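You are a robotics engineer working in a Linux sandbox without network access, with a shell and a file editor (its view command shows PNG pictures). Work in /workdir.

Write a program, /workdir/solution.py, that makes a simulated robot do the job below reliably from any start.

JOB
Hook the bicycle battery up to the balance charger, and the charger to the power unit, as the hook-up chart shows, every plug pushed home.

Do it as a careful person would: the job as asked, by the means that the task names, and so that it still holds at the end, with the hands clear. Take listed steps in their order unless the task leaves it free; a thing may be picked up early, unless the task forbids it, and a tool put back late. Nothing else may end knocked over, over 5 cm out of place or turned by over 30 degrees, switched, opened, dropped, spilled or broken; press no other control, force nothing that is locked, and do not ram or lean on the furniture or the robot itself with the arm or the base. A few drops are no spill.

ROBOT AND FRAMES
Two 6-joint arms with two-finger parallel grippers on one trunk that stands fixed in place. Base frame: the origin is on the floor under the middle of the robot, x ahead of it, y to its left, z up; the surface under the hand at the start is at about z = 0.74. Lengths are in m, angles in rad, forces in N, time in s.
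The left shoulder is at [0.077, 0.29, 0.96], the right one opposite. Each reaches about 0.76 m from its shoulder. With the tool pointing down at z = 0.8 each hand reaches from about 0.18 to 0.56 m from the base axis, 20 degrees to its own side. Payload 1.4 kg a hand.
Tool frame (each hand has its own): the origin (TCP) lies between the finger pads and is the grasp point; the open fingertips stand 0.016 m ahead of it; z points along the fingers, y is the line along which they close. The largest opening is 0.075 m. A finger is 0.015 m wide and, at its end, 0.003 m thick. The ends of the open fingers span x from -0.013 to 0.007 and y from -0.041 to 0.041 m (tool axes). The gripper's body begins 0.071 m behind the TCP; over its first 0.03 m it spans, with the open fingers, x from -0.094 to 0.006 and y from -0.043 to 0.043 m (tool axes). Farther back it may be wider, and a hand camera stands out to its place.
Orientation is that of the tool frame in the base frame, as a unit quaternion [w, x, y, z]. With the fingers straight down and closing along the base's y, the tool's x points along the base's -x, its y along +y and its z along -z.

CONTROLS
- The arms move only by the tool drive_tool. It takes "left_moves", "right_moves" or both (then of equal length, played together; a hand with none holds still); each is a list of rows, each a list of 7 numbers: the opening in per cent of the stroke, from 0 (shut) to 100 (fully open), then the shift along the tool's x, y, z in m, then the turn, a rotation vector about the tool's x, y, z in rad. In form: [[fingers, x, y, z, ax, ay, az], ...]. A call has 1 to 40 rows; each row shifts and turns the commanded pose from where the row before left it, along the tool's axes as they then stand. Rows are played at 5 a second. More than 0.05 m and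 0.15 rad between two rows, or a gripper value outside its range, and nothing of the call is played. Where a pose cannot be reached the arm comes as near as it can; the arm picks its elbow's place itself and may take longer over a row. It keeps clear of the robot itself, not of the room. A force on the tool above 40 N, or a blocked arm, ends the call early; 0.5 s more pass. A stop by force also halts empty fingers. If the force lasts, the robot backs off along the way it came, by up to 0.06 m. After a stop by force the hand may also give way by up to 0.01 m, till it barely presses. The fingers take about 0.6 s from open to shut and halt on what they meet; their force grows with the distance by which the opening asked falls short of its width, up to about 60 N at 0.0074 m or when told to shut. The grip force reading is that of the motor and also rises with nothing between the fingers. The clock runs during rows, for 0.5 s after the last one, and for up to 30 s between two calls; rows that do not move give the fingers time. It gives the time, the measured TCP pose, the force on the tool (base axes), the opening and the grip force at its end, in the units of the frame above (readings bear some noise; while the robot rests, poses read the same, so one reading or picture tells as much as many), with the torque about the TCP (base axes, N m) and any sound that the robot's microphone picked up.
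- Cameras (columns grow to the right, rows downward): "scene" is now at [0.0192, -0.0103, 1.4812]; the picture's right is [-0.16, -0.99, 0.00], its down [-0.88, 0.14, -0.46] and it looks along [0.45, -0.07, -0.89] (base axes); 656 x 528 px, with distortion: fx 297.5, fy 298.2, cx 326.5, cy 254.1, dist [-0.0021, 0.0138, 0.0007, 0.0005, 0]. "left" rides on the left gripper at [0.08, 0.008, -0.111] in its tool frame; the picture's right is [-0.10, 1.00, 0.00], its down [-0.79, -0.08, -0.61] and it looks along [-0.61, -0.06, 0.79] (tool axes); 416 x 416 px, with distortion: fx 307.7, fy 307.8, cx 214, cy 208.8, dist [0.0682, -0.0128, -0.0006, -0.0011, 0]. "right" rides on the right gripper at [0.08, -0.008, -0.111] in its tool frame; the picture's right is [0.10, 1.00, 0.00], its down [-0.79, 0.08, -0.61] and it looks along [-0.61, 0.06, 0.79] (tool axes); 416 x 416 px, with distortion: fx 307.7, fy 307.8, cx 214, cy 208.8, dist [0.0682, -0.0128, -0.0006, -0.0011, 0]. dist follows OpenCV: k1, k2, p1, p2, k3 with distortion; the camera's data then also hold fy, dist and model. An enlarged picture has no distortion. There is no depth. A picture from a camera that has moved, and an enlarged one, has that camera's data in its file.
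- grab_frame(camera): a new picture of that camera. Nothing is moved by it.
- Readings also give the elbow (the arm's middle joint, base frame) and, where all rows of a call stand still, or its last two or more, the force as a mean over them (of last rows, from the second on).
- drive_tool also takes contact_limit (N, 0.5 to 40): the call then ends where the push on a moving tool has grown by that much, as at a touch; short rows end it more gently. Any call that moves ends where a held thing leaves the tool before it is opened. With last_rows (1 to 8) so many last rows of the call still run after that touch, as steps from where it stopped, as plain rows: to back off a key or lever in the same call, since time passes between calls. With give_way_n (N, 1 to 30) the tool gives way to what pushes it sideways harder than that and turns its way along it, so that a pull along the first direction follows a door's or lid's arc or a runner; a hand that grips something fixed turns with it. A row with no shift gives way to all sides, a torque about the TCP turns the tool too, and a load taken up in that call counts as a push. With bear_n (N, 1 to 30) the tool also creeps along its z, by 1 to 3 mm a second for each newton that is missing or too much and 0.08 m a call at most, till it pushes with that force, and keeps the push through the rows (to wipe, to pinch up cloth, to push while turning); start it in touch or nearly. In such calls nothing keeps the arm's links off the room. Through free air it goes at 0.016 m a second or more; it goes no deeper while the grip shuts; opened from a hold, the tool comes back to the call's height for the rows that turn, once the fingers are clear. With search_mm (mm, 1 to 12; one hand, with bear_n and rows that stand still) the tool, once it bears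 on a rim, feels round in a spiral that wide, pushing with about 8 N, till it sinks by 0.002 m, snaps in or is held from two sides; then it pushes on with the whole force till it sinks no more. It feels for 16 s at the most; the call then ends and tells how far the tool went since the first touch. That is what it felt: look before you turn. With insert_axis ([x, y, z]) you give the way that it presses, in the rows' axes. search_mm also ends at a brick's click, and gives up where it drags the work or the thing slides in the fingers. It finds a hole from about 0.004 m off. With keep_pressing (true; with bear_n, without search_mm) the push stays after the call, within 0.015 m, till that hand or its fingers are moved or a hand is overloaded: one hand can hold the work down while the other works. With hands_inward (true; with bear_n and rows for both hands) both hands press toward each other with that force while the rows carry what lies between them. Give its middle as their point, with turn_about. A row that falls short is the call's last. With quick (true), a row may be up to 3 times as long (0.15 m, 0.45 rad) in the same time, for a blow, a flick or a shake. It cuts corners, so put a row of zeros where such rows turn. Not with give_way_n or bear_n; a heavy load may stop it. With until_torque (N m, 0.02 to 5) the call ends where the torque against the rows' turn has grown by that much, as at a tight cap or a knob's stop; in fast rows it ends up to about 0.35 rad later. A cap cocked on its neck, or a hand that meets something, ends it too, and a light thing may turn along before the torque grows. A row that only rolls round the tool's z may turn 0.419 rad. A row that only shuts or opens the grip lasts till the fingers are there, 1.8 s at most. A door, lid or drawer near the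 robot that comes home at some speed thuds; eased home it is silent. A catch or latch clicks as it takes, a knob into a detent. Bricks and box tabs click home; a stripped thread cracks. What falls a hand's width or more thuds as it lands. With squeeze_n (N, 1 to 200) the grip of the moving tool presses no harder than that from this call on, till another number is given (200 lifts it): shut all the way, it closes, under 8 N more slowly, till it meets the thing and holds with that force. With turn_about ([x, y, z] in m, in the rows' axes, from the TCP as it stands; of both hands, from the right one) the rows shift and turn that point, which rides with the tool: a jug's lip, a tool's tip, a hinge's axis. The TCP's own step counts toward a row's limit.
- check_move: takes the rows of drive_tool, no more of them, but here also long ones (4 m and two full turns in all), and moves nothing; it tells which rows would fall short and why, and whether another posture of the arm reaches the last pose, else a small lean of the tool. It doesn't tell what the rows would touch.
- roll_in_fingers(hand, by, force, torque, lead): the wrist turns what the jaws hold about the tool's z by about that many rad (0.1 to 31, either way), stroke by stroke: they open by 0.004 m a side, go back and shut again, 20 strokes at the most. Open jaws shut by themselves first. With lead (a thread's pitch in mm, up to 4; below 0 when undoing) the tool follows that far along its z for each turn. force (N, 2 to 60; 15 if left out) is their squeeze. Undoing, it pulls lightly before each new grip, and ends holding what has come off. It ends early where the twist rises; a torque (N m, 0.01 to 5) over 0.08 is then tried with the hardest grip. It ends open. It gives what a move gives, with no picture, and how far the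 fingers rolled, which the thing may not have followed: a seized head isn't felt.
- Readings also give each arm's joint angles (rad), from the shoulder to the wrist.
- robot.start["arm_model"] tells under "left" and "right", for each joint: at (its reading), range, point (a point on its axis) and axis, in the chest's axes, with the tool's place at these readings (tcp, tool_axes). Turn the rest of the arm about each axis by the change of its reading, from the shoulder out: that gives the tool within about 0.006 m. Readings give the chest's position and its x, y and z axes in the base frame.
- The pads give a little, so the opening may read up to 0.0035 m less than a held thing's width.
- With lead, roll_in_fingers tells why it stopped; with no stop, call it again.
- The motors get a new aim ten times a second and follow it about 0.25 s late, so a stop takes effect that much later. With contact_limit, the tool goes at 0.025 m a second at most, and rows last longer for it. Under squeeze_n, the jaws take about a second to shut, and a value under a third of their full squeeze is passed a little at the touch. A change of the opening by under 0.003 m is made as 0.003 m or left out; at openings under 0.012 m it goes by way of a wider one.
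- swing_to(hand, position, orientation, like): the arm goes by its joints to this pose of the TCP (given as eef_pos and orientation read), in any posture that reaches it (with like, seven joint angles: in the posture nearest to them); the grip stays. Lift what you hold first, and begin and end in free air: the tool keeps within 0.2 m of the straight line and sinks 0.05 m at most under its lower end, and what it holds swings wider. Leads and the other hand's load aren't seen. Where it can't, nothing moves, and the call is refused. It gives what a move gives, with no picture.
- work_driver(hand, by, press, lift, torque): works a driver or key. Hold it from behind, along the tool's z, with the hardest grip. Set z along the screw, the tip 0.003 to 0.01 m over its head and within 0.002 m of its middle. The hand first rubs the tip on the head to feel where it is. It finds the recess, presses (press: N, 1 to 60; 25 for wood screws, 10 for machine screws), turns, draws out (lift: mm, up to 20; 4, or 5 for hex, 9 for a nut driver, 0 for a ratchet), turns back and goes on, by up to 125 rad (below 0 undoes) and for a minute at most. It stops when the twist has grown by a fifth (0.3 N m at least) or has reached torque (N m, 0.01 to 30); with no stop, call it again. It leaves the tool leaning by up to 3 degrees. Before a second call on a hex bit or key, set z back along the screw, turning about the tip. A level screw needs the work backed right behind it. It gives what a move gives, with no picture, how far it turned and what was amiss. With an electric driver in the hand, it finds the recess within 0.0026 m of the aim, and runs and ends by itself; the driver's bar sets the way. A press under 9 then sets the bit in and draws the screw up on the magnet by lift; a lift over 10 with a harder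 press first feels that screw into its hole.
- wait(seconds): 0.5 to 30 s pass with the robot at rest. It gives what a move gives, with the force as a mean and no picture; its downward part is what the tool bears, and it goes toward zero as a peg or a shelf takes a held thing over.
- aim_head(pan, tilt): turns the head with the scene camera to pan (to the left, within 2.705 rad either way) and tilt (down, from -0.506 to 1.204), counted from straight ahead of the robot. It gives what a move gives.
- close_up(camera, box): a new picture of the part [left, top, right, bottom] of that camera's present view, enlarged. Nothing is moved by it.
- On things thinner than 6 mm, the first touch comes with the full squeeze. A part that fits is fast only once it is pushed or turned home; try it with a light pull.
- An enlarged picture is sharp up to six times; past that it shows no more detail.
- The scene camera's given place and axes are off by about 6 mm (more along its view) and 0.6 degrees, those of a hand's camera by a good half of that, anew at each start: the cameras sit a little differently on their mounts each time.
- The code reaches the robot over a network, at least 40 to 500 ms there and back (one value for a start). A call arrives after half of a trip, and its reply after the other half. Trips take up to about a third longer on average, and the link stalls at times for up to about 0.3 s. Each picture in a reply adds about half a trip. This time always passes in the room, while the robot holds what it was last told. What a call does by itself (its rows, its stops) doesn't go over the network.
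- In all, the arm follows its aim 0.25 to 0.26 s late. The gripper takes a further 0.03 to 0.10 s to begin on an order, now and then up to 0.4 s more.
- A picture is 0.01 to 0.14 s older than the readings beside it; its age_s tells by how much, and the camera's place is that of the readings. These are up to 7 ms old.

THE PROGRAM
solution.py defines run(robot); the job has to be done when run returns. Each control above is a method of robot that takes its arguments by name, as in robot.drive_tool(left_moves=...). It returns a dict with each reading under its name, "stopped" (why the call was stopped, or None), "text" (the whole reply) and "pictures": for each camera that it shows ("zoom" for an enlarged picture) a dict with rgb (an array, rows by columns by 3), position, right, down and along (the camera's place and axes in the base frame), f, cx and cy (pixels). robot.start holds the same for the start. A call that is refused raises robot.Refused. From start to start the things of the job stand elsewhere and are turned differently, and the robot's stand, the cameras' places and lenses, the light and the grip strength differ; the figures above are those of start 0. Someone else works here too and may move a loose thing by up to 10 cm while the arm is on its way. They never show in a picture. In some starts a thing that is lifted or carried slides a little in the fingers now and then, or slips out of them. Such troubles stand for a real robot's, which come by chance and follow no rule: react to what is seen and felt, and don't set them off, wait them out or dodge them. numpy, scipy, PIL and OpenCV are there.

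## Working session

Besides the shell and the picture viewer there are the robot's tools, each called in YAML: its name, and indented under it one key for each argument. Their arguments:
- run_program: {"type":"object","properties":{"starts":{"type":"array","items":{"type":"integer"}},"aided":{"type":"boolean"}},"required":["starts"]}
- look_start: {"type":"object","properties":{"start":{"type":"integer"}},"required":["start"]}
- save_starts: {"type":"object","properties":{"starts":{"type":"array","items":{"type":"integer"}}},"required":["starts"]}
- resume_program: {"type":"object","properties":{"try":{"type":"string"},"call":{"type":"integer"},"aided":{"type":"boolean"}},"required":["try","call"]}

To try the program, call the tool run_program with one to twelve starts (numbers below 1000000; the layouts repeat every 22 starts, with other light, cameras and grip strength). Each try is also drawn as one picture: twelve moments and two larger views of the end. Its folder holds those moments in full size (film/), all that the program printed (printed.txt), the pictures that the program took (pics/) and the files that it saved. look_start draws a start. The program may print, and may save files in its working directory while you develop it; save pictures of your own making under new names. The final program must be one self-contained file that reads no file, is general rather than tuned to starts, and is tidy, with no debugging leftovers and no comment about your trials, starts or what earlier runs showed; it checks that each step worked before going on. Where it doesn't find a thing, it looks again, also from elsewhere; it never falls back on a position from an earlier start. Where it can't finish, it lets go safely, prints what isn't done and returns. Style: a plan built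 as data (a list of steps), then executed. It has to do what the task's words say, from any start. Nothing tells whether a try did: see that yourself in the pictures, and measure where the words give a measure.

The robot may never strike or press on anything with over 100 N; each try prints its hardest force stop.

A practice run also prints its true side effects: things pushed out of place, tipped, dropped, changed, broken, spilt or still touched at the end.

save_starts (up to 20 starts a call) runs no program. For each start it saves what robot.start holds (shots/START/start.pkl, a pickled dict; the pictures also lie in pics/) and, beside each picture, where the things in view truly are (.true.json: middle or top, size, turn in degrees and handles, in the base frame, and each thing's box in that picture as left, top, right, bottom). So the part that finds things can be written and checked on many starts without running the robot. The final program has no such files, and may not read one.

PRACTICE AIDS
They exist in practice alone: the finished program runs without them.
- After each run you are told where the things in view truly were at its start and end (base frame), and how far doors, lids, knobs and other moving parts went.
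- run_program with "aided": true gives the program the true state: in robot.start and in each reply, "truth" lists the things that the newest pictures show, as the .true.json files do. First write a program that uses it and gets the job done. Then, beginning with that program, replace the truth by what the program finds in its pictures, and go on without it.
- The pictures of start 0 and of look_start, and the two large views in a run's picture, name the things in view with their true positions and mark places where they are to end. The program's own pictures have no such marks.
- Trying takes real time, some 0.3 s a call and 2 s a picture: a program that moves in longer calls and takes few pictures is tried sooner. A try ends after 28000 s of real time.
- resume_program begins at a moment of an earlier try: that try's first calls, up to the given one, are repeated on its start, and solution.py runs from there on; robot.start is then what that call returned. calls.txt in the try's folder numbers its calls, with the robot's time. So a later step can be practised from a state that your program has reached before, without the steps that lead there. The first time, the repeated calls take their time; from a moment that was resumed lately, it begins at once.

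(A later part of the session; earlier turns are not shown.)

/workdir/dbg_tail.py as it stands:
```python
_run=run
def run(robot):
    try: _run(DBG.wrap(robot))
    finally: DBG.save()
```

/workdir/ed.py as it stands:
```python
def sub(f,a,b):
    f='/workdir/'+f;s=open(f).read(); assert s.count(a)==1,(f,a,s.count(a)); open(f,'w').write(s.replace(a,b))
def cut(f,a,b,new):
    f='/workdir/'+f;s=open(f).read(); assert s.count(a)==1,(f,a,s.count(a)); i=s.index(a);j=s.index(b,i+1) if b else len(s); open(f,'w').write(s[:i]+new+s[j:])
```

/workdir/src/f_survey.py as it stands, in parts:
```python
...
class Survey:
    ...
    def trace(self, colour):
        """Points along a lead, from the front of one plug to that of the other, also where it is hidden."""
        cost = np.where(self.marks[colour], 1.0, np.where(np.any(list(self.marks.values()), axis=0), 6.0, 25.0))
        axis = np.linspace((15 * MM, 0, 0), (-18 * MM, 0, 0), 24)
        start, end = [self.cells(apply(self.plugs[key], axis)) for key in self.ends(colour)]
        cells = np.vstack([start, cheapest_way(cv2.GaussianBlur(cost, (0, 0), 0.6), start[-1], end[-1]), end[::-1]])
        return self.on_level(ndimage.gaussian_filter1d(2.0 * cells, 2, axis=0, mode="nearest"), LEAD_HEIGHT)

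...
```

View /workdir/v/a.png

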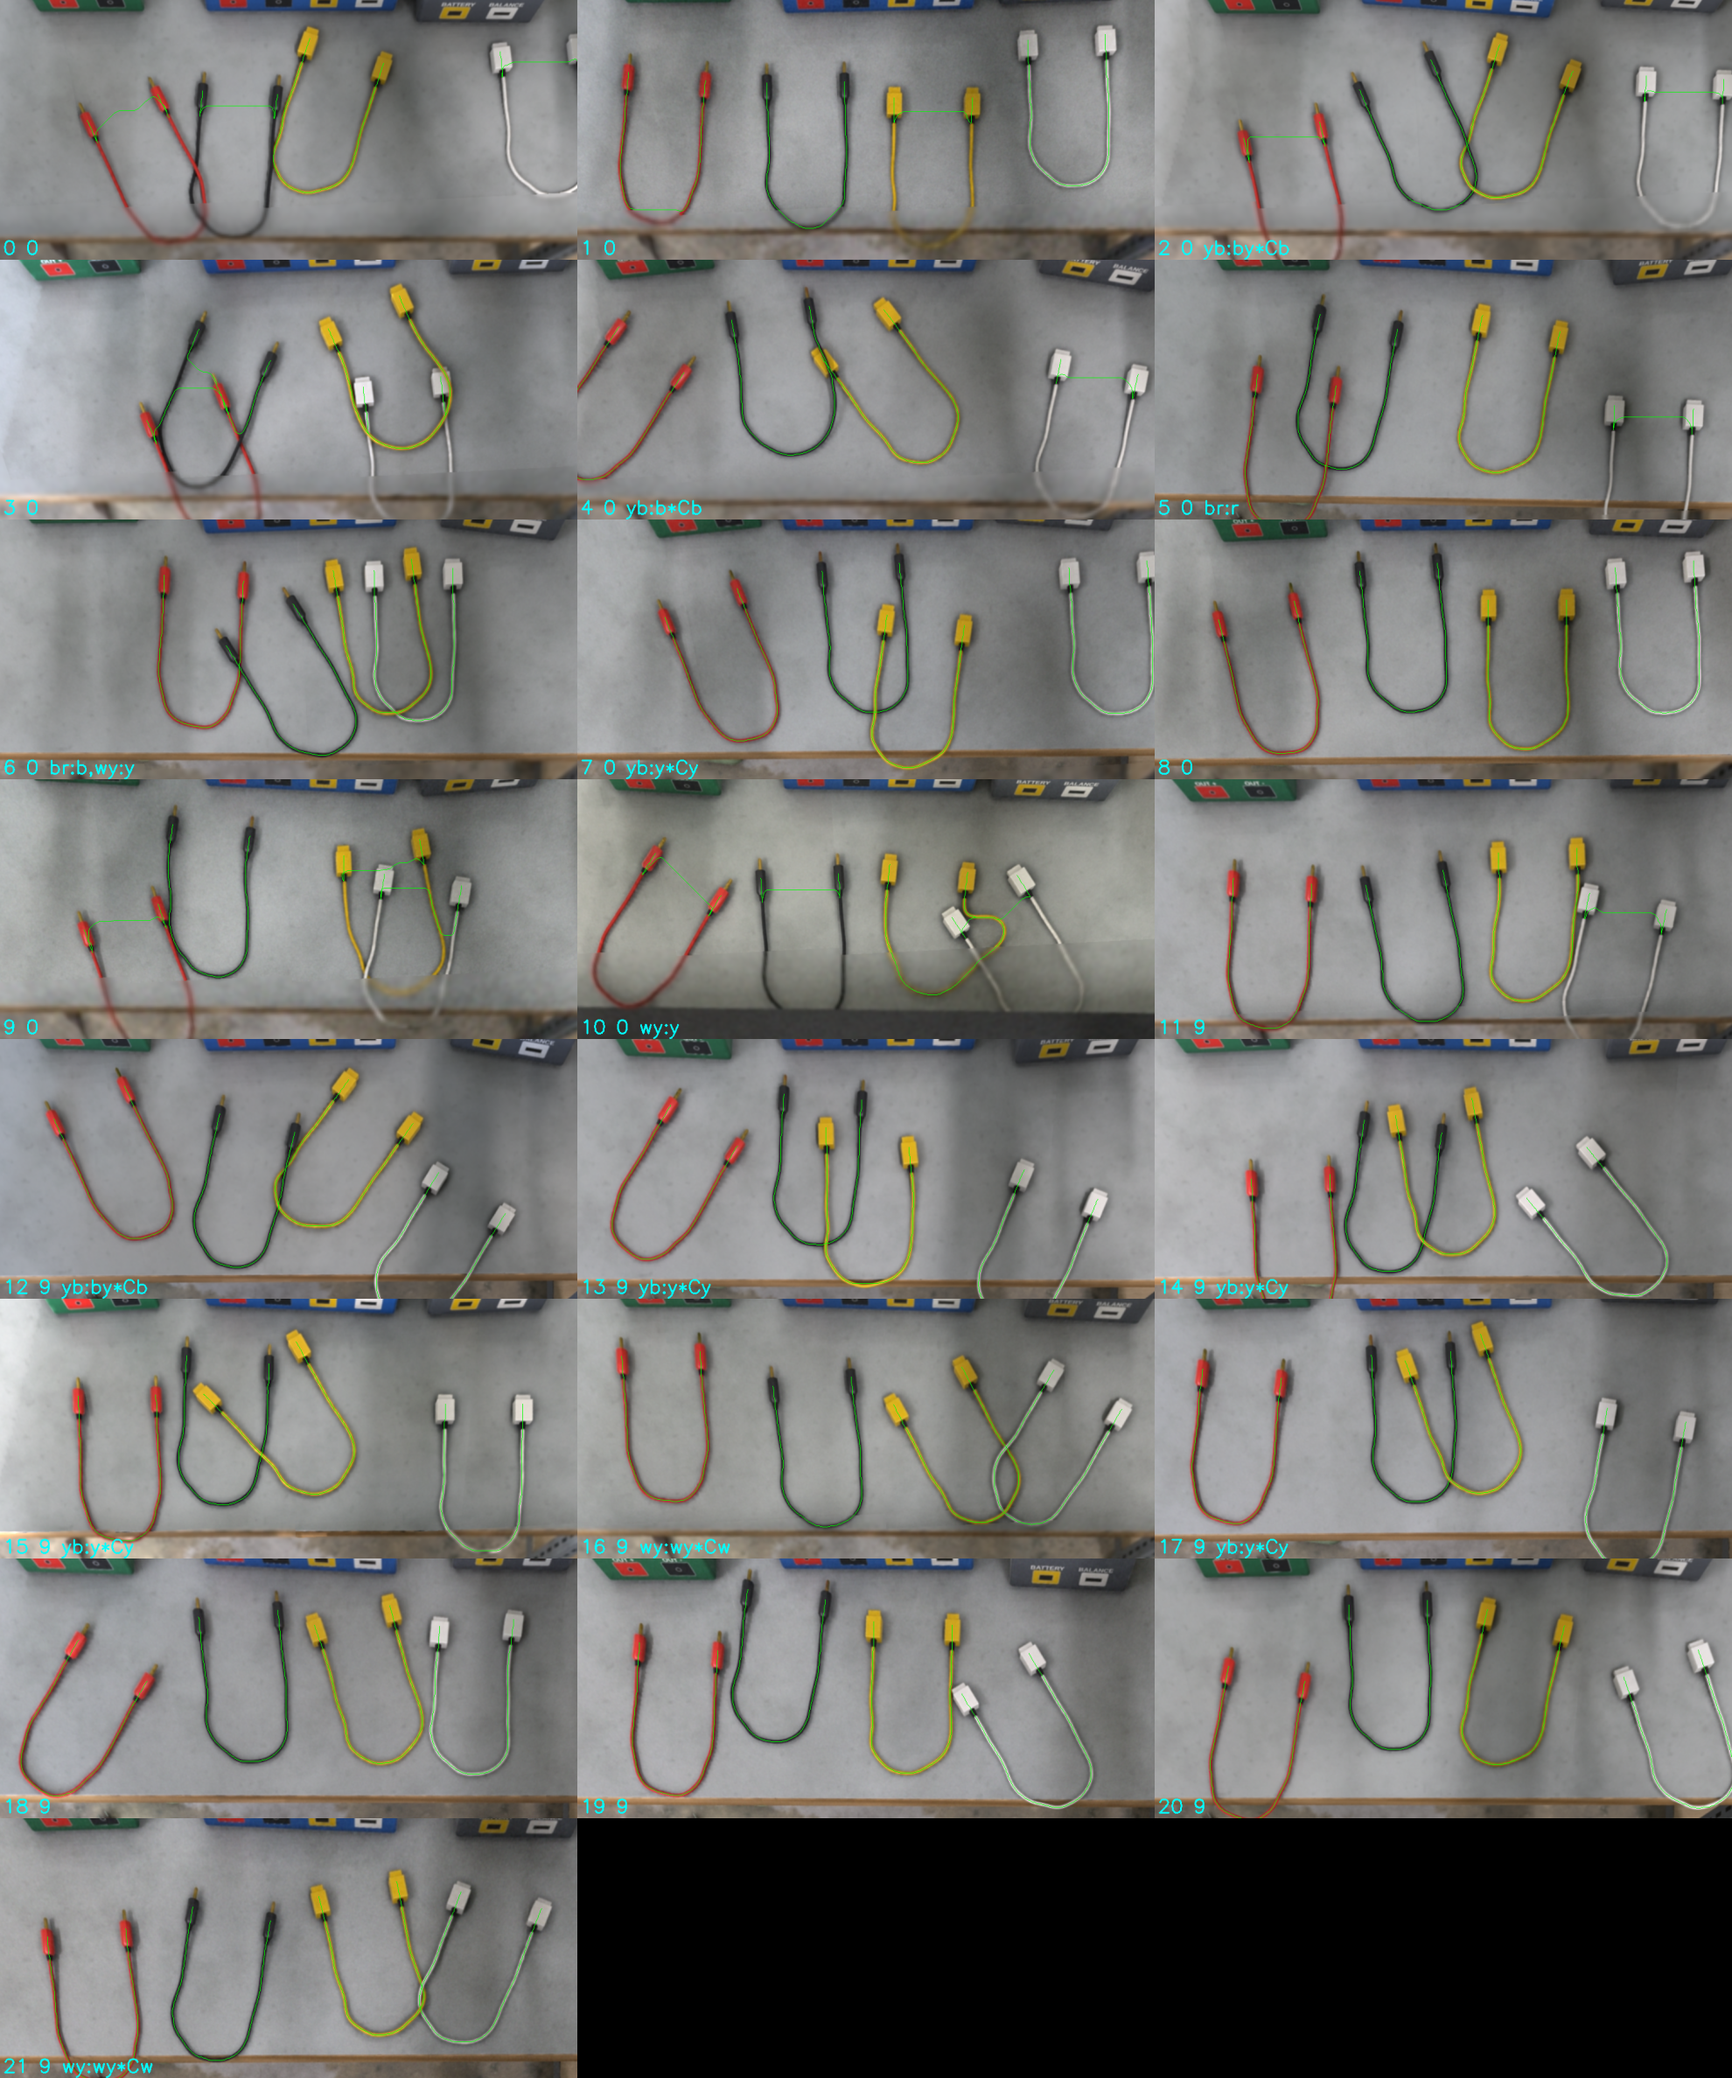

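```bash
cd /workdir && python3 - <<'E'
from ed import *
sub('src/f_survey.py','''        cost = np.where(self.marks[colour], 1.0, np.where(np.any(list(self.marks.values()), axis=0), 6.0, 25.0))
''','''        own = self.marks[colour]
        bare = np.linspace(90, 8, len(own))[:, None]        # a lead is seen worst at the bench's near edge
        cost = np.select([own, np.any(list(self.marks.values()), axis=0)], [1, 6], bare)
''')
E
(python3 t4.py 016_{0,1,2,3,4} 019_34 > /tmp/a.out; cp v/a.png v/b.png) & python3 t4.py 020_{31,32,33,36,43} 016_7 > /tmp/b.out; wait; cat /tmp/a.out /tmp/b.out
```

```text
016_start0 9[*Cr] 27[*Cr] 83[*Cr] 120[*Cr] 158[br:rb,wy:w*Cr] 197[wy:w] 223[br:rb,wy:w*Cr] 262[br:b,wy:w] 308[br:b,wy:w] 356[br:b,wy:w] 418[br:b,wy:w]
016_start1 9[] 25[] 59[] 100[] 123[] 159[wy:w] 198[wy:w] 240[wy:w] 333[wy:w] 355[wy:w] 378[wy:w] 416[br:r,wy:w] 458[br:r,wy:w]
016_start2 9[yb:by*Cb] 29[yb:by*Cb] 66[yb:by*Cb] 103[yb:by*Cb] 124[yb:by,wy:w*Cb] 160[yb:by,wy:w*Cb] 210[yb:by,wy:w*Cb] 234[yb:by,wy:w*Cb] 269[yb:by,wy:w*Cb] 292[br:r,yb:by,wy:w*Cb] 315[br:r,yb:by,wy:w*Cb] 352[br:r,yb:by,wy:w*Cb] 397[br:r,yb:by,wy:w*Cb] 420[br:r,yb:by,wy:w*Cb] 443[br:r,yb:by,wy:w*Cb] 498[br:r,yb:by,wy:w*Cb] 526[br:r,yb:by,wy:w*Cb] 566[br:r,yb:by,wy:w*Cb] 604[br:r,yb:by,wy:w*Cb] 608[br:r,yb:by,wy:w*Cb] 631[br:r,yb:by,wy:w*Cb] 653[br:r,yb:by,wy:w*Cb] 686[br:r,yb:by,wy:w*Cb] 721[br:r,yb:by,wy:w*Cb] 730[br:r,yb:by,wy:w*Cb] 755[br:r,yb:by,wy:w*Cb] 764[br:r,yb:by,wy:w*Cb] 790[br:r,yb:by,wy:w*Cb] 818[br:r,yb:by,wy:w*Cb] 839[br:r,yb:by,wy:w*Cb] 862[br:r,yb:by,wy:w*Cb] 875[br:r,yb:by,wy:w*Cb] 879[br:r,yb:by,wy:w*Cb] 908[br:r,yb:by,wy:w*Cb] 927[br:r,yb:by,wy:w*Cb] 962[br:r,yb:by,wy:w*Cb] 985[br:r,yb:by,wy:w*Cb] 1007[br:r,yb:by,wy:w*Cb] 1030[br:r,yb:by,wy:w*Cb] 1052[br:r,yb:by,wy:w*Cb] 1071[br:r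,yb:by,wy:w*Cb] 1107[br:r,yb:by,wy:w*Cb] 1128[br:r,yb:by,wy:w*Cb] 1149[br:r,yb:by,wy:w*Cb] 1179[br:r,yb:by,wy:w*Cb] 1183[br:r,yb:by,wy:w*Cb]
016_start3 9[br:b] 31[br:b] 54[br:b] 121[br:b] 144[br:b,wy:y] 182[br:b,wy:y] 227[br:b,wy:y] 265[br:b,wy:y] 305[br:b,wy:y] 345[br:b,wy:y] 387[br:b,wy:y] 433[br:b,wy:y]
016_start4 9[yb:y*Cy] 25[yb:y*Cy] 91[yb:y*Cy] 129[yb:y*Cy] 166[yb:y,wy:y*Cy] 187[yb:b,wy:y*Cb] 226[wy:y?] 271[br:r,wy:y] 278[wy:y?] 285[wy:y] 345[wy:y?] 352[wy:y?] 359[br:b,wb:wb,wy:y*Cb] 403[wy:y?] 410[wy:y?] 417[wy:y?] 446[wy:y*Cb] 453[wy:y?] 460[wy:y?] 526[wy:y] 533[wy:y?] 540[wb:wb,wy:y] 552[wy:y?] 559[wy:y?] 566[wy:y] 573[wy:y?] 580[wy:y?] 587[wy:y] 594[wy:y] 601[wy:y?] 608[wy:y] 620[wy:y?] 627[wy:y?] 634[wy:y?] 641[wy:y?] 648[wy:y?] 655[wy:y?] 662[wy:y] 666[wy:y] 670[wy:y]
019_start34 9[yb:by*Cb] 25[yb:by*Cb] 68[yb:by*Cb] 110[yb:by,wy:w*Cb] 153[yb:by,wy:w*Cb] 198[yb:y,wy:w] 218[wy:w] 245[wy:w] 291[yb:by,wy:w*Cb] 411[yb:by,wy:w*Cb] 455[yb:by,wy:w] 500[yb:by,wy:w] 522[yb:by,wy:w] 565[br:r,yb:by,wy:w] 610[br:r,yb:by,wy:w]
020_start31 9[wy:w] 27[wy:wy*By*Cw] 72[wy:w] 114[wy:w] 156[wy:w] 202[wy:w] 224[br:r,wy:w] 267[br:r,wy:w] 312[br:r,wy:w] 355[br:r,wy:w] 402[br:r,wy:w]
020_start32 9[] 27[wy:y] 69[wy:w] 92[wy:w] 135[wy:w] 156[wy:w] 199[wy:w] 242[wy:w] 287[wy:w] 305[wy:w] 383[wy:w] 391[wy:w] 399[wy:w] 407[wy:w]
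020_start33 9[] 25[] 69[] 115[wy:y] 161[wy:y] 204[wy:y] 253[wy:y] 298[wy:y] 320[wy:y] 385[br:r,wy:y] 431[br:r,wy:y]
020_start36 9[yb:y*Cy] 25[yb:y*Cy] 69[yb:y*Cy] 114[yb:y*Cy] 136[yb:y*Cy] 157[yb:y*Cy] 178[yb:y*Cy] 222[] 266[wy:y] 311[wy:y] 357[wy:y] 379[wy:y] 429[br:b,wy:y] 474[br:b,wy:y]
020_start43 9[wy:wy*Cw] 25[wy:wy*Cw] 69[wy:wy*Cw] 112[wy:wy*Cw] 146[wy:ywy*By] 175[?] 182[?] 189[?] 222[?] 229[?] 236[?] 272[wy:ywy*By] 302[wy:ywy*By] 331[wy:ywy*By] 353[wy:ywy*By] 384[wy:ywy*By] 427[] 436[] 440[] 449[] 458[] 467[] 476[] 485[] 494[] 503[] 512[] 521[wy:wy] 530[] 539[] 548[] 552[] 561[] 570[] 579[wy:wy] 588[] 597[] 606[] 615[] 624[wy:wy] 633[] 642[] 651[] 660[] 664[]
016_start7 9[yb:y*Cy] 29[yb:y*Cy] 52[yb:y*Cy] 75[yb:y*Cy] 98[yb:y*Cy] 151[yb:y*Cy] 174[] 213[] 243[] 281[] 321[yb:by,wy:y*Cb] 420[wy:y] 466[wy:y] 489[yb:by,wy:y*Cb] 515[yb:by,wy:y*Cb] 555[yb:by,wy:y] 578[br:r,yb:by,wy:y] 619[br:r,yb:by,wy:y] 642[br:r,yb:by,wy:y] 678[br:r,yb:by,wy:y]
```

```bash
cd /workdir; ls; wc -l src/*; cat build.sh
```

```text
__pycache__
ba.py
ba2.py
bl.py
build.sh
cam.py
dbg_head.py
dbg_tail.py
dev.py
dr.py
ds1.pkl
e1.py
e2.py
e3.py
e4.py
e5.py
e6.py
e7.py
ed.py
exp_head.py
fr.py
fr2.py
fr3.py
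hs.py
kin.py
lay.py
lib.py
mk7.py
mont.py
nt.sh
pd.py
pics
pj.py
rs.py
runs
sh.py
shots
solution.py
src
src_016
src_020
st.py
start0
sv.py
t1.out
t1.py
t2.py
t3.py
t4.py
th.py
v
zs.py
   67 src/a_geom.py
  118 src/b_shapes.py
  190 src/c_vision.py
  142 src/d_arm.py
  255 src/e_hand.py
  267 src/f_survey.py
  246 src/g_job.py
 1285 total
#!/bin/bash
# ./build.sh dev [extra.py]  |  ./build.sh final
cd /workdir
if [ "$1" = final ]; then cat src/*.py | grep -v '#dbg' > solution.py
else cat dbg_head.py src/*.py $2 dbg_tail.py > solution.py; fi
python3 -m py_compile solution.py && wc -l solution.py
```

```bash
cd /workdir; cat src/a_geom.py src/b_shapes.py
```

```text
"""Hooks the battery up to the balance charger, and the charger to the power unit."""
import collections
import itertools

import cv2
import numpy as np
from scipy import ndimage, sparse
from scipy.sparse.csgraph import dijkstra
from scipy.spatial.transform import Rotation

MM = 0.001
DEG = np.pi / 180
BENCH = 0.74


class Trouble(Exception):
    """A step did not work."""


# ---------------------------------------------------------------- poses

def pose(shift=(0, 0, 0), turn=(0, 0, 0)):
    """4 x 4 pose from a shift and a rotation vector."""
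    T = np.eye(4)
    T[:3, :3] = cv2.Rodrigues(np.array(turn, float))[0]
    T[:3, 3] = shift
    return T


def inverse(T):
    return np.linalg.inv(T)


def apply(T, points):
    return np.asarray(points) @ T[:3, :3].T + T[:3, 3]


def turn_of(T):
    return Rotation.from_matrix(T[:3, :3]).as_rotvec()


def offset(A, B):
    """Shift and turn that lead from pose A to pose B, in A's axes."""
    D = inverse(A) @ B
    return np.r_[D[:3, 3], turn_of(D)]


def yaw_of(T):
    return np.arctan2(T[1, 0], T[0, 0])


def spread(shift_mm, turn_deg):
    """Standard deviations of a pose's six freedoms."""
    return np.r_[np.broadcast_to(shift_mm, 3) * MM, np.broadcast_to(turn_deg, 3) * DEG]


def hand_pose(position, yaw, tilt):
    """Tool pose with the fingers down, tilted forward, and closing across the heading."""
    return pose(position, (0, 0, yaw)) @ pose(turn=(0, np.pi - tilt, 0))


def raised(T, height):
    return pose((0, 0, height)) @ T


def first(item):
    return item[0]


# ---------------------------------------------------------------- shapes
# A shape is a list of convex parts (tint, points). A later part hides the outline of an
# earlier one, and parts of one tint merge. A tint weighs red, green and blue so that the
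# sum is higher inside the part than around it.

TINTS = {
    "red": (1.0, -0.5, -0.5),
    "yellow": (0.5, 0.5, -1.0),
    "brass": (0.1, 1.2, -1.3),
    "white": (0.5, 0.5, 0.5),
    "black": (-0.33, -0.33, -0.33),
    "green": (-1.5, 2.0, -0.5),
    "blue": (-1.2, 0.0, 1.2),
    "grey": (-1.4, -0.4, 1.0),
    "dull": (0.8, -0.5, -0.5),      # black or brass before green or blue
}
FINGERTIP = np.array([6, 0, 16.5]) * MM     # the corner that comes nearest to the bench


def block(x, y, z, rounding=0.0):
    """Points of a box with rounded edges, from its three ranges in mm."""
    ways = np.array([w for w in itertools.product((-1, 0, 1), repeat=3) if any(w)], float)
    ways /= np.linalg.norm(ways, axis=1, keepdims=True)
    corners = np.array(list(itertools.product(*[(a + rounding, b - rounding) for a, b in (x, y, z)])))
    return np.unique((corners[:, None] + rounding * ways).reshape(-1, 3), axis=0) * MM


def lathe(sides, *rings):
    """Points of a prism along x, from rings (x, radius) in mm."""
    angles = (np.arange(sides) + 0.5) * 2 * np.pi / sides
    return np.array([(x, r * np.cos(a), r * np.sin(a)) for x, r in rings for a in angles]) * MM


class Plug:
    """A kind of plug. Its frame is where it is gripped, x along the pin, z up."""

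    def __init__(self, colour, length, width, nose):
        self.colour, self.width, self.nose = colour, width * MM, nose[0] * MM
        self.round = len(nose) == 2
        rear, front, tip = -9, length - 9, length - 9 + nose[0]
        self.tip = pose((tip * MM, 0, 0))
        if self.round:
            self.shape = [("brass", lathe(16, (front, nose[1] / 2), (tip - 2, nose[1] / 2), (tip, 1))),
                          (colour, lathe(8, (front, 6.4), (rear + 3.3, 6.4), (rear, 4.2)))]
        else:
            y, z = nose[1] / 2, nose[2] / 2
            self.shape = [(colour, block((front, tip), (-y, y), (-z, z))),
                          (colour, block((rear, front), (-width / 2, width / 2), (-5.85, 5.85), 1.25))]
        self.shape += [("black", lathe(12, (rear, 3.7), (rear - 7, 2.9))),
                       (None, lathe(8, (rear - 7, 2.8), (rear - 14, 3.2)))]
        dull = ("brass", "black") if colour == "black" else ("brass",)
        self.silhouette = [("dull" if tint in dull else tint, points) for tint, points in self.shape]
        self.core = np.array([(x, y * width, 0) for x in range(rear + 3, front - 2, 2) for y in (-0.3, 0, 0.3)]) * MM

    def at_depth(self, depth):
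        """Its pose in a socket's frame with the tip this far in."""
        return pose((depth, 0, 0)) @ inverse(self.tip)


PLUGS = {
    "red": Plug("red", 30, 11.8, nose=(15, 3.9)),
    "black": Plug("black", 30, 11.8, nose=(15, 3.9)),
    "yellow": Plug("yellow", 26, 17.9, nose=(8, 14, 6.6)),
    "white": Plug("white", 26, 21, nose=(7, 17, 3.9)),
}
HOLES = {"yellow": (15.0, 7.7), "white": (18.7, 5.3)}
SOCKET_HEIGHT = 20.0


class Device:
    """A box with sockets. Its frame is on the bench under the middle of its front, x inward."""

    def __init__(self, tint, width, height, rim, sockets):
        self.bounds = np.array([(0, -width / 2, 0), (100, width / 2, height)]) * MM
        self.sockets = {colour: pose((0, y * MM, SOCKET_HEIGHT * MM)) for colour, y in sockets.items()}
        self.shape = [(tint, block((0, 100), (-width / 2, width / 2), (-0.3, height - 0.3), 4.2))]
        for colour, socket in self.sockets.items():
            y, z = np.array([16.0, 10.95]) - {"white": 0.05, "black": rim + 0.45}.get(colour, rim)
            self.shape.append((colour, apply(socket, block((0, 0), (-y, y), (-z, z)))))
            if colour in HOLES:
                y, z = np.array(HOLES[colour]) / 2
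                hole = block((0, 0), (-y, y), (-z, z))
            else:
                hole = lathe(20, (0, 2.0))
            self.shape.append(("hole", apply(socket, hole)))


TINTS["hole"] = TINTS["black"]
DEVICES = {
    "power unit": Device("green", 130, 70, 0.45, {"red": 28, "black": -28}),
    "charger": Device("blue", 230, 42, 0.1, {"red": 81, "black": 27, "yellow": -27, "white": -81}),
    "battery": Device("grey", 140, 80, 0.5, {"yellow": 28, "white": -28}),
}


def hand_shape(gap):
    """The fingertips, the fingers and the gripper's body in the tool frame."""
    tip = [(6, 0, 16), (-5, 0, 16), (6, 2.5, 17.1), (6, 3.2, 15.7), (6, 6.9, -5), (6, 0, -5), (-23.8, 0.3, -5)]
    root = [(6, 6.9, -5), (6, 0, -5), (-23.8, 0, -5), (-50, -0.5, -38), (7, 25, -54), (7, 28, -71),
            (7, 0, -71), (-90, 0, -71)]
    parts = []
    for tint, points in (("black", tip), (None, root)):
        finger = np.array(points) * MM + (0, gap / 2, 0)
        parts += [(tint, finger), (tint, finger * (1, -1, 1))]
    return parts + [(None, block((-94, 7), (-55, 55), (-110, -62)))]


def grasp_pose(tilt, shift=0.0):
    """The tool's pose in a plug's frame, with the fingertips on the bench beside it."""
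    return hand_pose((shift - 4 * MM, 0, -5.4 * MM), 0, tilt) @ pose(-FINGERTIP)


def hand_points(gap):
    """Points all over the fingers, the gripper's body and the camera."""
    parts = [points for _, points in hand_shape(gap)] + [block((60, 100), (-30, 30), (-140, -98))]
    return np.concatenate([np.linspace(a, b, 15) for points in parts for a, b in itertools.combinations(points, 2)])
```

```bash
cd /workdir; cat src/f_survey.py
```

```text
# ---------------------------------------------------------------- survey of the bench

PLUG_HEIGHT = 6 * MM
LEAD_HEIGHT = 9 * MM
LEAD_LENGTH = 0.35
AREA = np.array([(0.15, -0.50), (0.78, 0.58)])
GRAIN = 0.7 * MM


def flat(x, y, height, yaw):
    """A level pose at this height over the bench."""
    return pose((x, y, BENCH + height), (0, 0, yaw))


def plan_view(views):
    """Joins views from one place into one that looks straight down; later ones lie on top."""
    place = views[0].camera[:3, 3]
    camera = pose(place, np.array([1, -1, 0]) * np.pi / np.sqrt(2))
    focal, centre = (place[2] - BENCH) / GRAIN, (AREA[1] - place[:2])[::-1] / GRAIN
    rays = camera[:3, :3] @ np.column_stack([np.eye(3, 2), [*-centre, focal]])
    rgb = np.zeros((*((AREA[1] - AREA[0]) / GRAIN).astype(int), 3), np.float32)
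    for view in views:
        warp = np.column_stack([view.focal * np.eye(3, 2), [*view.centre, 1]]) @ view.camera[:3, :3].T @ rays
        cv2.warpPerspective(view.rgb, warp, rgb.shape[1::-1], rgb, cv2.INTER_LINEAR | cv2.WARP_INVERSE_MAP,
                            cv2.BORDER_TRANSPARENT)
    return View(rgb, focal, centre, camera)


def bow(A, B):
    """Points along the bow that a lead takes between plugs at these two poses."""
    t = np.linspace(0, 1, 120)[:, None]
    weights = np.hstack([(1 - t) ** 3, 3 * t * (1 - t) ** 2, 3 * t ** 2 * (1 - t), t ** 3])
    for reach in np.arange(0.03, 0.3, 0.01):
        handle = np.array([(-9 * MM, 0, 0), (-reach, 0, 0)])
        points = weights @ np.vstack([apply(A, handle), apply(B, handle[::-1])])
        if np.linalg.norm(np.diff(points, axis=0), axis=1).sum() > LEAD_LENGTH:
            break
    return points


def room(points, plug, T, stretch=(-18 * MM, 28 * MM)):
    """How far these points stay from a stretch of a plug that lies at this pose."""
    x, y, _ = apply(inverse(T), points).T
    return np.hypot(x - x.clip(*stretch), np.maximum(abs(y) - plug.width / 2, 0)).min(initial=1.0)


def cheapest_way(cost, start, end):
    """The cells (column, row) along the cheapest way across a map."""
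    cells, cost = np.arange(cost.size).reshape(cost.shape), cost.ravel()
    width = cells.shape[1]
    steps = {1: 1, width: 1, width - 1: np.sqrt(2), width + 1: np.sqrt(2)}
    graph = sparse.diags([(cost[step:] + cost[:-step]) * length for step, length in steps.items()], list(steps))
    previous = dijkstra(graph, directed=False, indices=cells[end[1], end[0]], return_predecessors=True)[1]
    way = [cells[start[1], start[0]]]
    while previous[way[-1]] >= 0:
        way.append(previous[way[-1]])
    return np.column_stack(np.divmod(way, width)[::-1])


def crossings(line, other):
    """The points of a line at which, seen from above, it crosses another."""
    def parted(a, b):
        steps, ways = np.diff(a, axis=0)[:, None], b - a[:-1, None]
        return np.diff(steps[..., 0] * ways[..., 1] > steps[..., 1] * ways[..., 0], axis=1)

    return line[np.nonzero(parted(line, other) & parted(other, line).T)[0]]


class Survey:
    """What the head's camera shows. Sockets, and the plugs meant for them, go by (device, colour)."""

    def __init__(self, views, least, earlier):
        self.view, self.least = plan_view(views), least
        self.devices, self.depths, self.plugs = {}, {}, {}
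        for name in ("charger", "power unit", "battery"):
            self.find_device(name, [earlier.devices[name]] if earlier else [])
        behind = self.view.project(apply(self.devices["charger"], (0.11, 0, 0)))[1]
        self.view.covered[:max(int(behind), 0)] = 1
        self.marks = self.mark_leads()
        for colour, plug in PLUGS.items():
            empty = [key for key in self.ends(colour) if key not in self.depths]
            self.pair_off(empty, self.find_loose(plug, len(empty)))
        self.loose = {key: T for key, T in self.plugs.items() if key not in self.depths}
        self.leads = {colour: self.find_lead(colour) for colour in PLUGS}
        self.courses = {colour: self.trace(colour) for colour in PLUGS if set(self.ends(colour)) <= set(self.plugs)}
        self.tops = {pair: self.find_tops(*pair) for pair in itertools.permutations(self.courses, 2)}
        DBG.p("tops", {a[0] + b[0]: "".join(c[0] for c in t) for (a, b), t in self.tops.items() if t and list(PLUGS).index(a) > list(PLUGS).index(b)}, [k for k in self.loose if self.is_twisted(k)])  #dbg
        DBG.show(self.view, [(self.shape_of(n), T) for n, T in self.devices.items()] + [(PLUGS[c].shape, T) for (_, c), T in self.plugs.items()], "survey", [c[::4] for c in self.courses.values()])  #dbg

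    @staticmethod
    def ends(colour):
        return [(name, colour) for name, device in DEVICES.items() if colour in device.sockets]

    def socket(self, key):
        return self.devices[key[0]] @ DEVICES[key[0]].sockets[key[1]]

    def home(self, key):
        """The pose of the plug when it is home."""
        return self.socket(key) @ PLUGS[key[1]].at_depth(PLUGS[key[1]].nose)

    def is_home(self, key):
        return self.depths.get(key, 0) > PLUGS[key[1]].nose - 2 * MM

    def shape_of(self, name):
        """A device's shape, with the plugs in its sockets hiding parts of it."""
        return DEVICES[name].shape + [
            (None, apply(socket @ PLUGS[colour].at_depth(self.depths[name, colour]), points))
            for colour, socket in DEVICES[name].sockets.items() if (name, colour) in self.depths
            for _, points in PLUGS[colour].shape[1:]]

    def other_leads(self, colour):
        return np.vstack([points for other, points in self.leads.items() if other != colour])

    def touching(self, key):
        """The colours of the other leads that lie on this loose plug or hard beside it."""
        return [colour for colour, points in self.leads.items()
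                if colour != key[1] and key in self.loose and room(points, PLUGS[key[1]], self.loose[key]) < 6 * MM]

    def lead_after(self, key, T):
        """How a lead will lie once this plug of it is at a new pose."""
        twin, = set(self.ends(key[1])) - {key}
        return bow(T, self.plugs.get(twin, self.home(twin)))

    def buried_by(self, key, T):
        """The loose plugs that a lead will lie on, or close beside, once this plug of it is at a new pose."""
        lead = self.lead_after(key, T)
        return [other for other, place in self.loose.items() if other != key
                and room(lead[:30] if other[1] == key[1] else lead, PLUGS[other[1]], place) < 14 * MM]

    @classmethod
    def end_towards(cls, colour, other):
        """The end of a lead that is on the side of another lead."""
        sockets = DEVICES["charger"].sockets
        return cls.ends(colour)[int(sockets[other][1, 3] < sockets[colour][1, 3])]

    def meetings(self, key):
        """For each other lead: its colour, how often it has to cross this plug's lead in the end,
        how often it does now, and how often it still does when this plug is lifted."""
        for (colour, other), tops in self.tops.items():
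            if colour == key[1]:
                nearest = tops[:1] if key == self.ends(colour)[0] else tops[-1:]
                same_devices = self.ends(colour)[0][0] == self.ends(other)[0][0]
                yield other, int(same_devices), len(tops), len(tops) - (nearest == [colour])

    def is_twisted(self, key):
        """Whether lifting this plug over another lead would undo a needless crossing."""
        return any(now > max(needed, lifted) and key == self.end_towards(key[1], other)
                   for other, needed, now, lifted in self.meetings(key))

    def twisted_by(self, key, T):
        """The colours of the leads that a lead will cross needlessly once this plug of it is at a new pose."""
        lead = self.lead_after(key, T)
        return [other for other, needed, _, lifted in self.meetings(key)
                if lifted >= needed and (len(crossings(lead, self.courses[other])) - lifted) % 2]

    def clearance(self, tool, gap):
        """How near the hand comes to a device."""
        points = hand_points(gap)
        local = {name: apply(inverse(T) @ tool, points) for name, T in self.devices.items()}
        return min(np.maximum(DEVICES[name].bounds[0] - p, p - DEVICES[name].bounds[1]).max(1).min()
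                   for name, p in local.items())

    def on_level(self, pixels, height):
        """The points at this height over the bench that these pixels show."""
        depth = self.view.camera[2, 3] - BENCH - height
        return apply(self.view.camera, np.insert((pixels - self.view.centre) / self.view.focal, 2, 1, -1) * depth)

    def levelled(self, T, height):
        """Moves a pose along the line of sight to its known height."""
        return flat(*self.on_level(self.view.project(T[:3, 3]), height)[:2], height, yaw_of(T))

    def find_device(self, name, hints):
        """Finds a device and the plugs in its sockets."""
        view, shape = self.view, DEVICES[name].shape
        guesses = [flat(x, y, 0, yaw * DEG) for x in (0.41, 0.52) for y in np.arange(-0.35, 0.5, 0.1)
                   for yaw in range(-28, 29, 7)]
        fits = [view.fit(shape, T, T, spread(8, (0.5, 0.5, 3))) for T in hints]
        for T in hints + [T for _, T in view.search(shape, guesses, 70 * MM, 7)[:5]]:
            T = view.search(shape, [T @ pose(turn=(0, 0, yaw * DEG)) for yaw in range(-8, 9, 2)], 20 * MM, 3)[0][1]
            fits.append(view.fit(shape, T, T, spread(8, (0.5, 0.5, 3))))
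        DBG.p("fits", name, np.array([(s, T[1, 3]) for s, T in fits]).ravel())  #dbg
        T = max(fits, key=first)[1]
        for _ in range(2):
            share, T = view.fit(self.shape_of(name), T, T, spread(3, (0.5, 0.5, 1)), (3, 2, 1.5))
            self.devices[name] = self.levelled(T, 0)
            for colour in DEVICES[name].sockets:
                self.find_seated((name, colour))
        DBG.p("survey", name, share, T[:2, 3] * 1e3, yaw_of(T) / DEG, {k[1]: round(float(d) * 1e3, 1) for k, d in self.depths.items() if k[0] == name})  #dbg
        if share < 0.45:
            raise Trouble(f"the {name} is not to be seen")
        view.cover(self.shape_of(name), T)

    def find_seated(self, key):
        """Notes how deep a plug sits in this socket, if there is one."""
        plug, socket = PLUGS[key[1]], self.socket(key)
        guesses = [socket @ plug.at_depth(depth) for depth in np.arange(plug.nose, 0, -3 * MM)]
        fits = [self.view.fit(plug.shape[1:], T, T, spread((3, 1, 0.1), (0.1, 0.1, 2)), (3, 2, 1.5)) for T in guesses]
        score, T = max([(self.view.likeness(plug.shape[1:], T) * self.view.colouring(plug, T), T) for _, T in fits],
                       key=first)
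        depth = offset(socket, T @ plug.tip)[0]
        DBG.p("  socket", plug.colour, score, offset(socket, T @ plug.tip)[:2] * 1e3) if score > .2 else 0  #dbg
        if score > 0.42 and depth > -2 * MM:
            self.plugs[key], self.depths[key] = T, depth

    def find_loose(self, plug, count):
        """Poses of up to so many plugs of this kind that lie on the bench."""
        guesses = [flat(x, y, PLUG_HEIGHT, yaw * DEG) for x in (0.3, 0.5) for y in np.arange(-0.38, 0.5, 0.21)
                   for yaw in range(0, 360, 10)]
        found = []
        for _ in range(count):
            fits = [self.view.fit(plug.shape, T, T, spread((5, 5, 0.5), (2, 2, 8)), (4, 3, 2, 1.5))[1]
                    for _, T in self.view.search(plug.shape, guesses, 110 * MM, 3)[:8]]
            score, T = max([(self.view.likeness(plug.shape, T) * self.view.colouring(plug, T), T) for T in fits],
                           key=first)
            DBG.p("  loose", plug.colour, score, T[:2, 3] * 1e3, yaw_of(T) / DEG)  #dbg
            if score > self.least:
                found.append(self.levelled(T, PLUG_HEIGHT))
                self.view.cover(plug.shape, T, 2 * MM)
        return found

    def pair_off(self, empty, plugs):
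        """Gives each loose plug one of the empty sockets, so that the ways are short."""
        def way(keys):
            return sum(((self.socket(key) - T)[:2, 3] ** 2).sum() for key, T in zip(keys, plugs))

        self.plugs.update(zip(min(itertools.permutations(empty), key=way), plugs))

    def cells(self, points):
        """Where points lie in the maps of the leads' colours."""
        return (self.view.project(points) / 2).round().astype(int).clip(0, np.array(self.marks["red"].shape[::-1]) - 1)

    def mark_leads(self):
        """For each lead a map, half as fine as the view, of where the bench has its colour."""
        rgb = self.view.rgb[::2, ::2]
        light = rgb.mean(2) / (cv2.medianBlur(rgb.mean(2).clip(0, 255).astype(np.uint8), 23) + 1.0)
        plain = rgb.max(2) < 1.4 * rgb.min(2) + 5
        marks = {"red": has_colour(rgb, "red"), "black": plain & (light < 0.55),
                 "yellow": has_colour(rgb, "yellow"), "white": plain & (light > 1.22)}
        return {colour: mark & (self.view.covered[::2, ::2] == 0) for colour, mark in marks.items()}

    def find_lead(self, colour):
        """Points all over a lead and its plugs."""
        mark = self.marks[colour] & (self.view.covered[::2, ::2] == 0)
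        blobs = cv2.connectedComponents(cv2.dilate(np.uint8(mark), np.ones((2, 2))))[1] * mark
        pixels = 2 * np.argwhere((blobs > 0) & (np.bincount(blobs.ravel())[blobs] > 36))[::2, ::-1]
        return np.vstack([self.on_level(pixels, LEAD_HEIGHT)] + [
            apply(T, PLUGS[colour].core * 1.4) for key, T in self.plugs.items() if key[1] == colour])

    def trace(self, colour):
        """Points along a lead, from the front of one plug to that of the other, also where it is hidden."""
        own = self.marks[colour]
        bare = np.linspace(90, 8, len(own))[:, None]        # a lead is seen worst at the bench's near edge
        cost = np.select([own, np.any(list(self.marks.values()), axis=0)], [1, 6], bare)
        axis = np.linspace((15 * MM, 0, 0), (-18 * MM, 0, 0), 24)
        start, end = [self.cells(apply(self.plugs[key], axis)) for key in self.ends(colour)]
        cells = np.vstack([start, cheapest_way(cv2.GaussianBlur(cost, (0, 0), 0.6), start[-1], end[-1]), end[::-1]])
        return self.on_level(ndimage.gaussian_filter1d(2.0 * cells, 2, axis=0, mode="nearest"), LEAD_HEIGHT)

    def find_tops(self, colour, other):
        """Which lead is on top where one crosses the other, along the first; like ones in a row cancel."""
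        tops = []
        for u, v in self.cells(crossings(self.courses[colour], self.courses[other])):
            top = max(sorted((colour, other)), key=lambda lead: self.marks[lead][v - 1:v + 2, u - 1:u + 2].sum())
            tops = tops[:-1] if tops[-1:] == [top] else tops + [top]
        return tops
```

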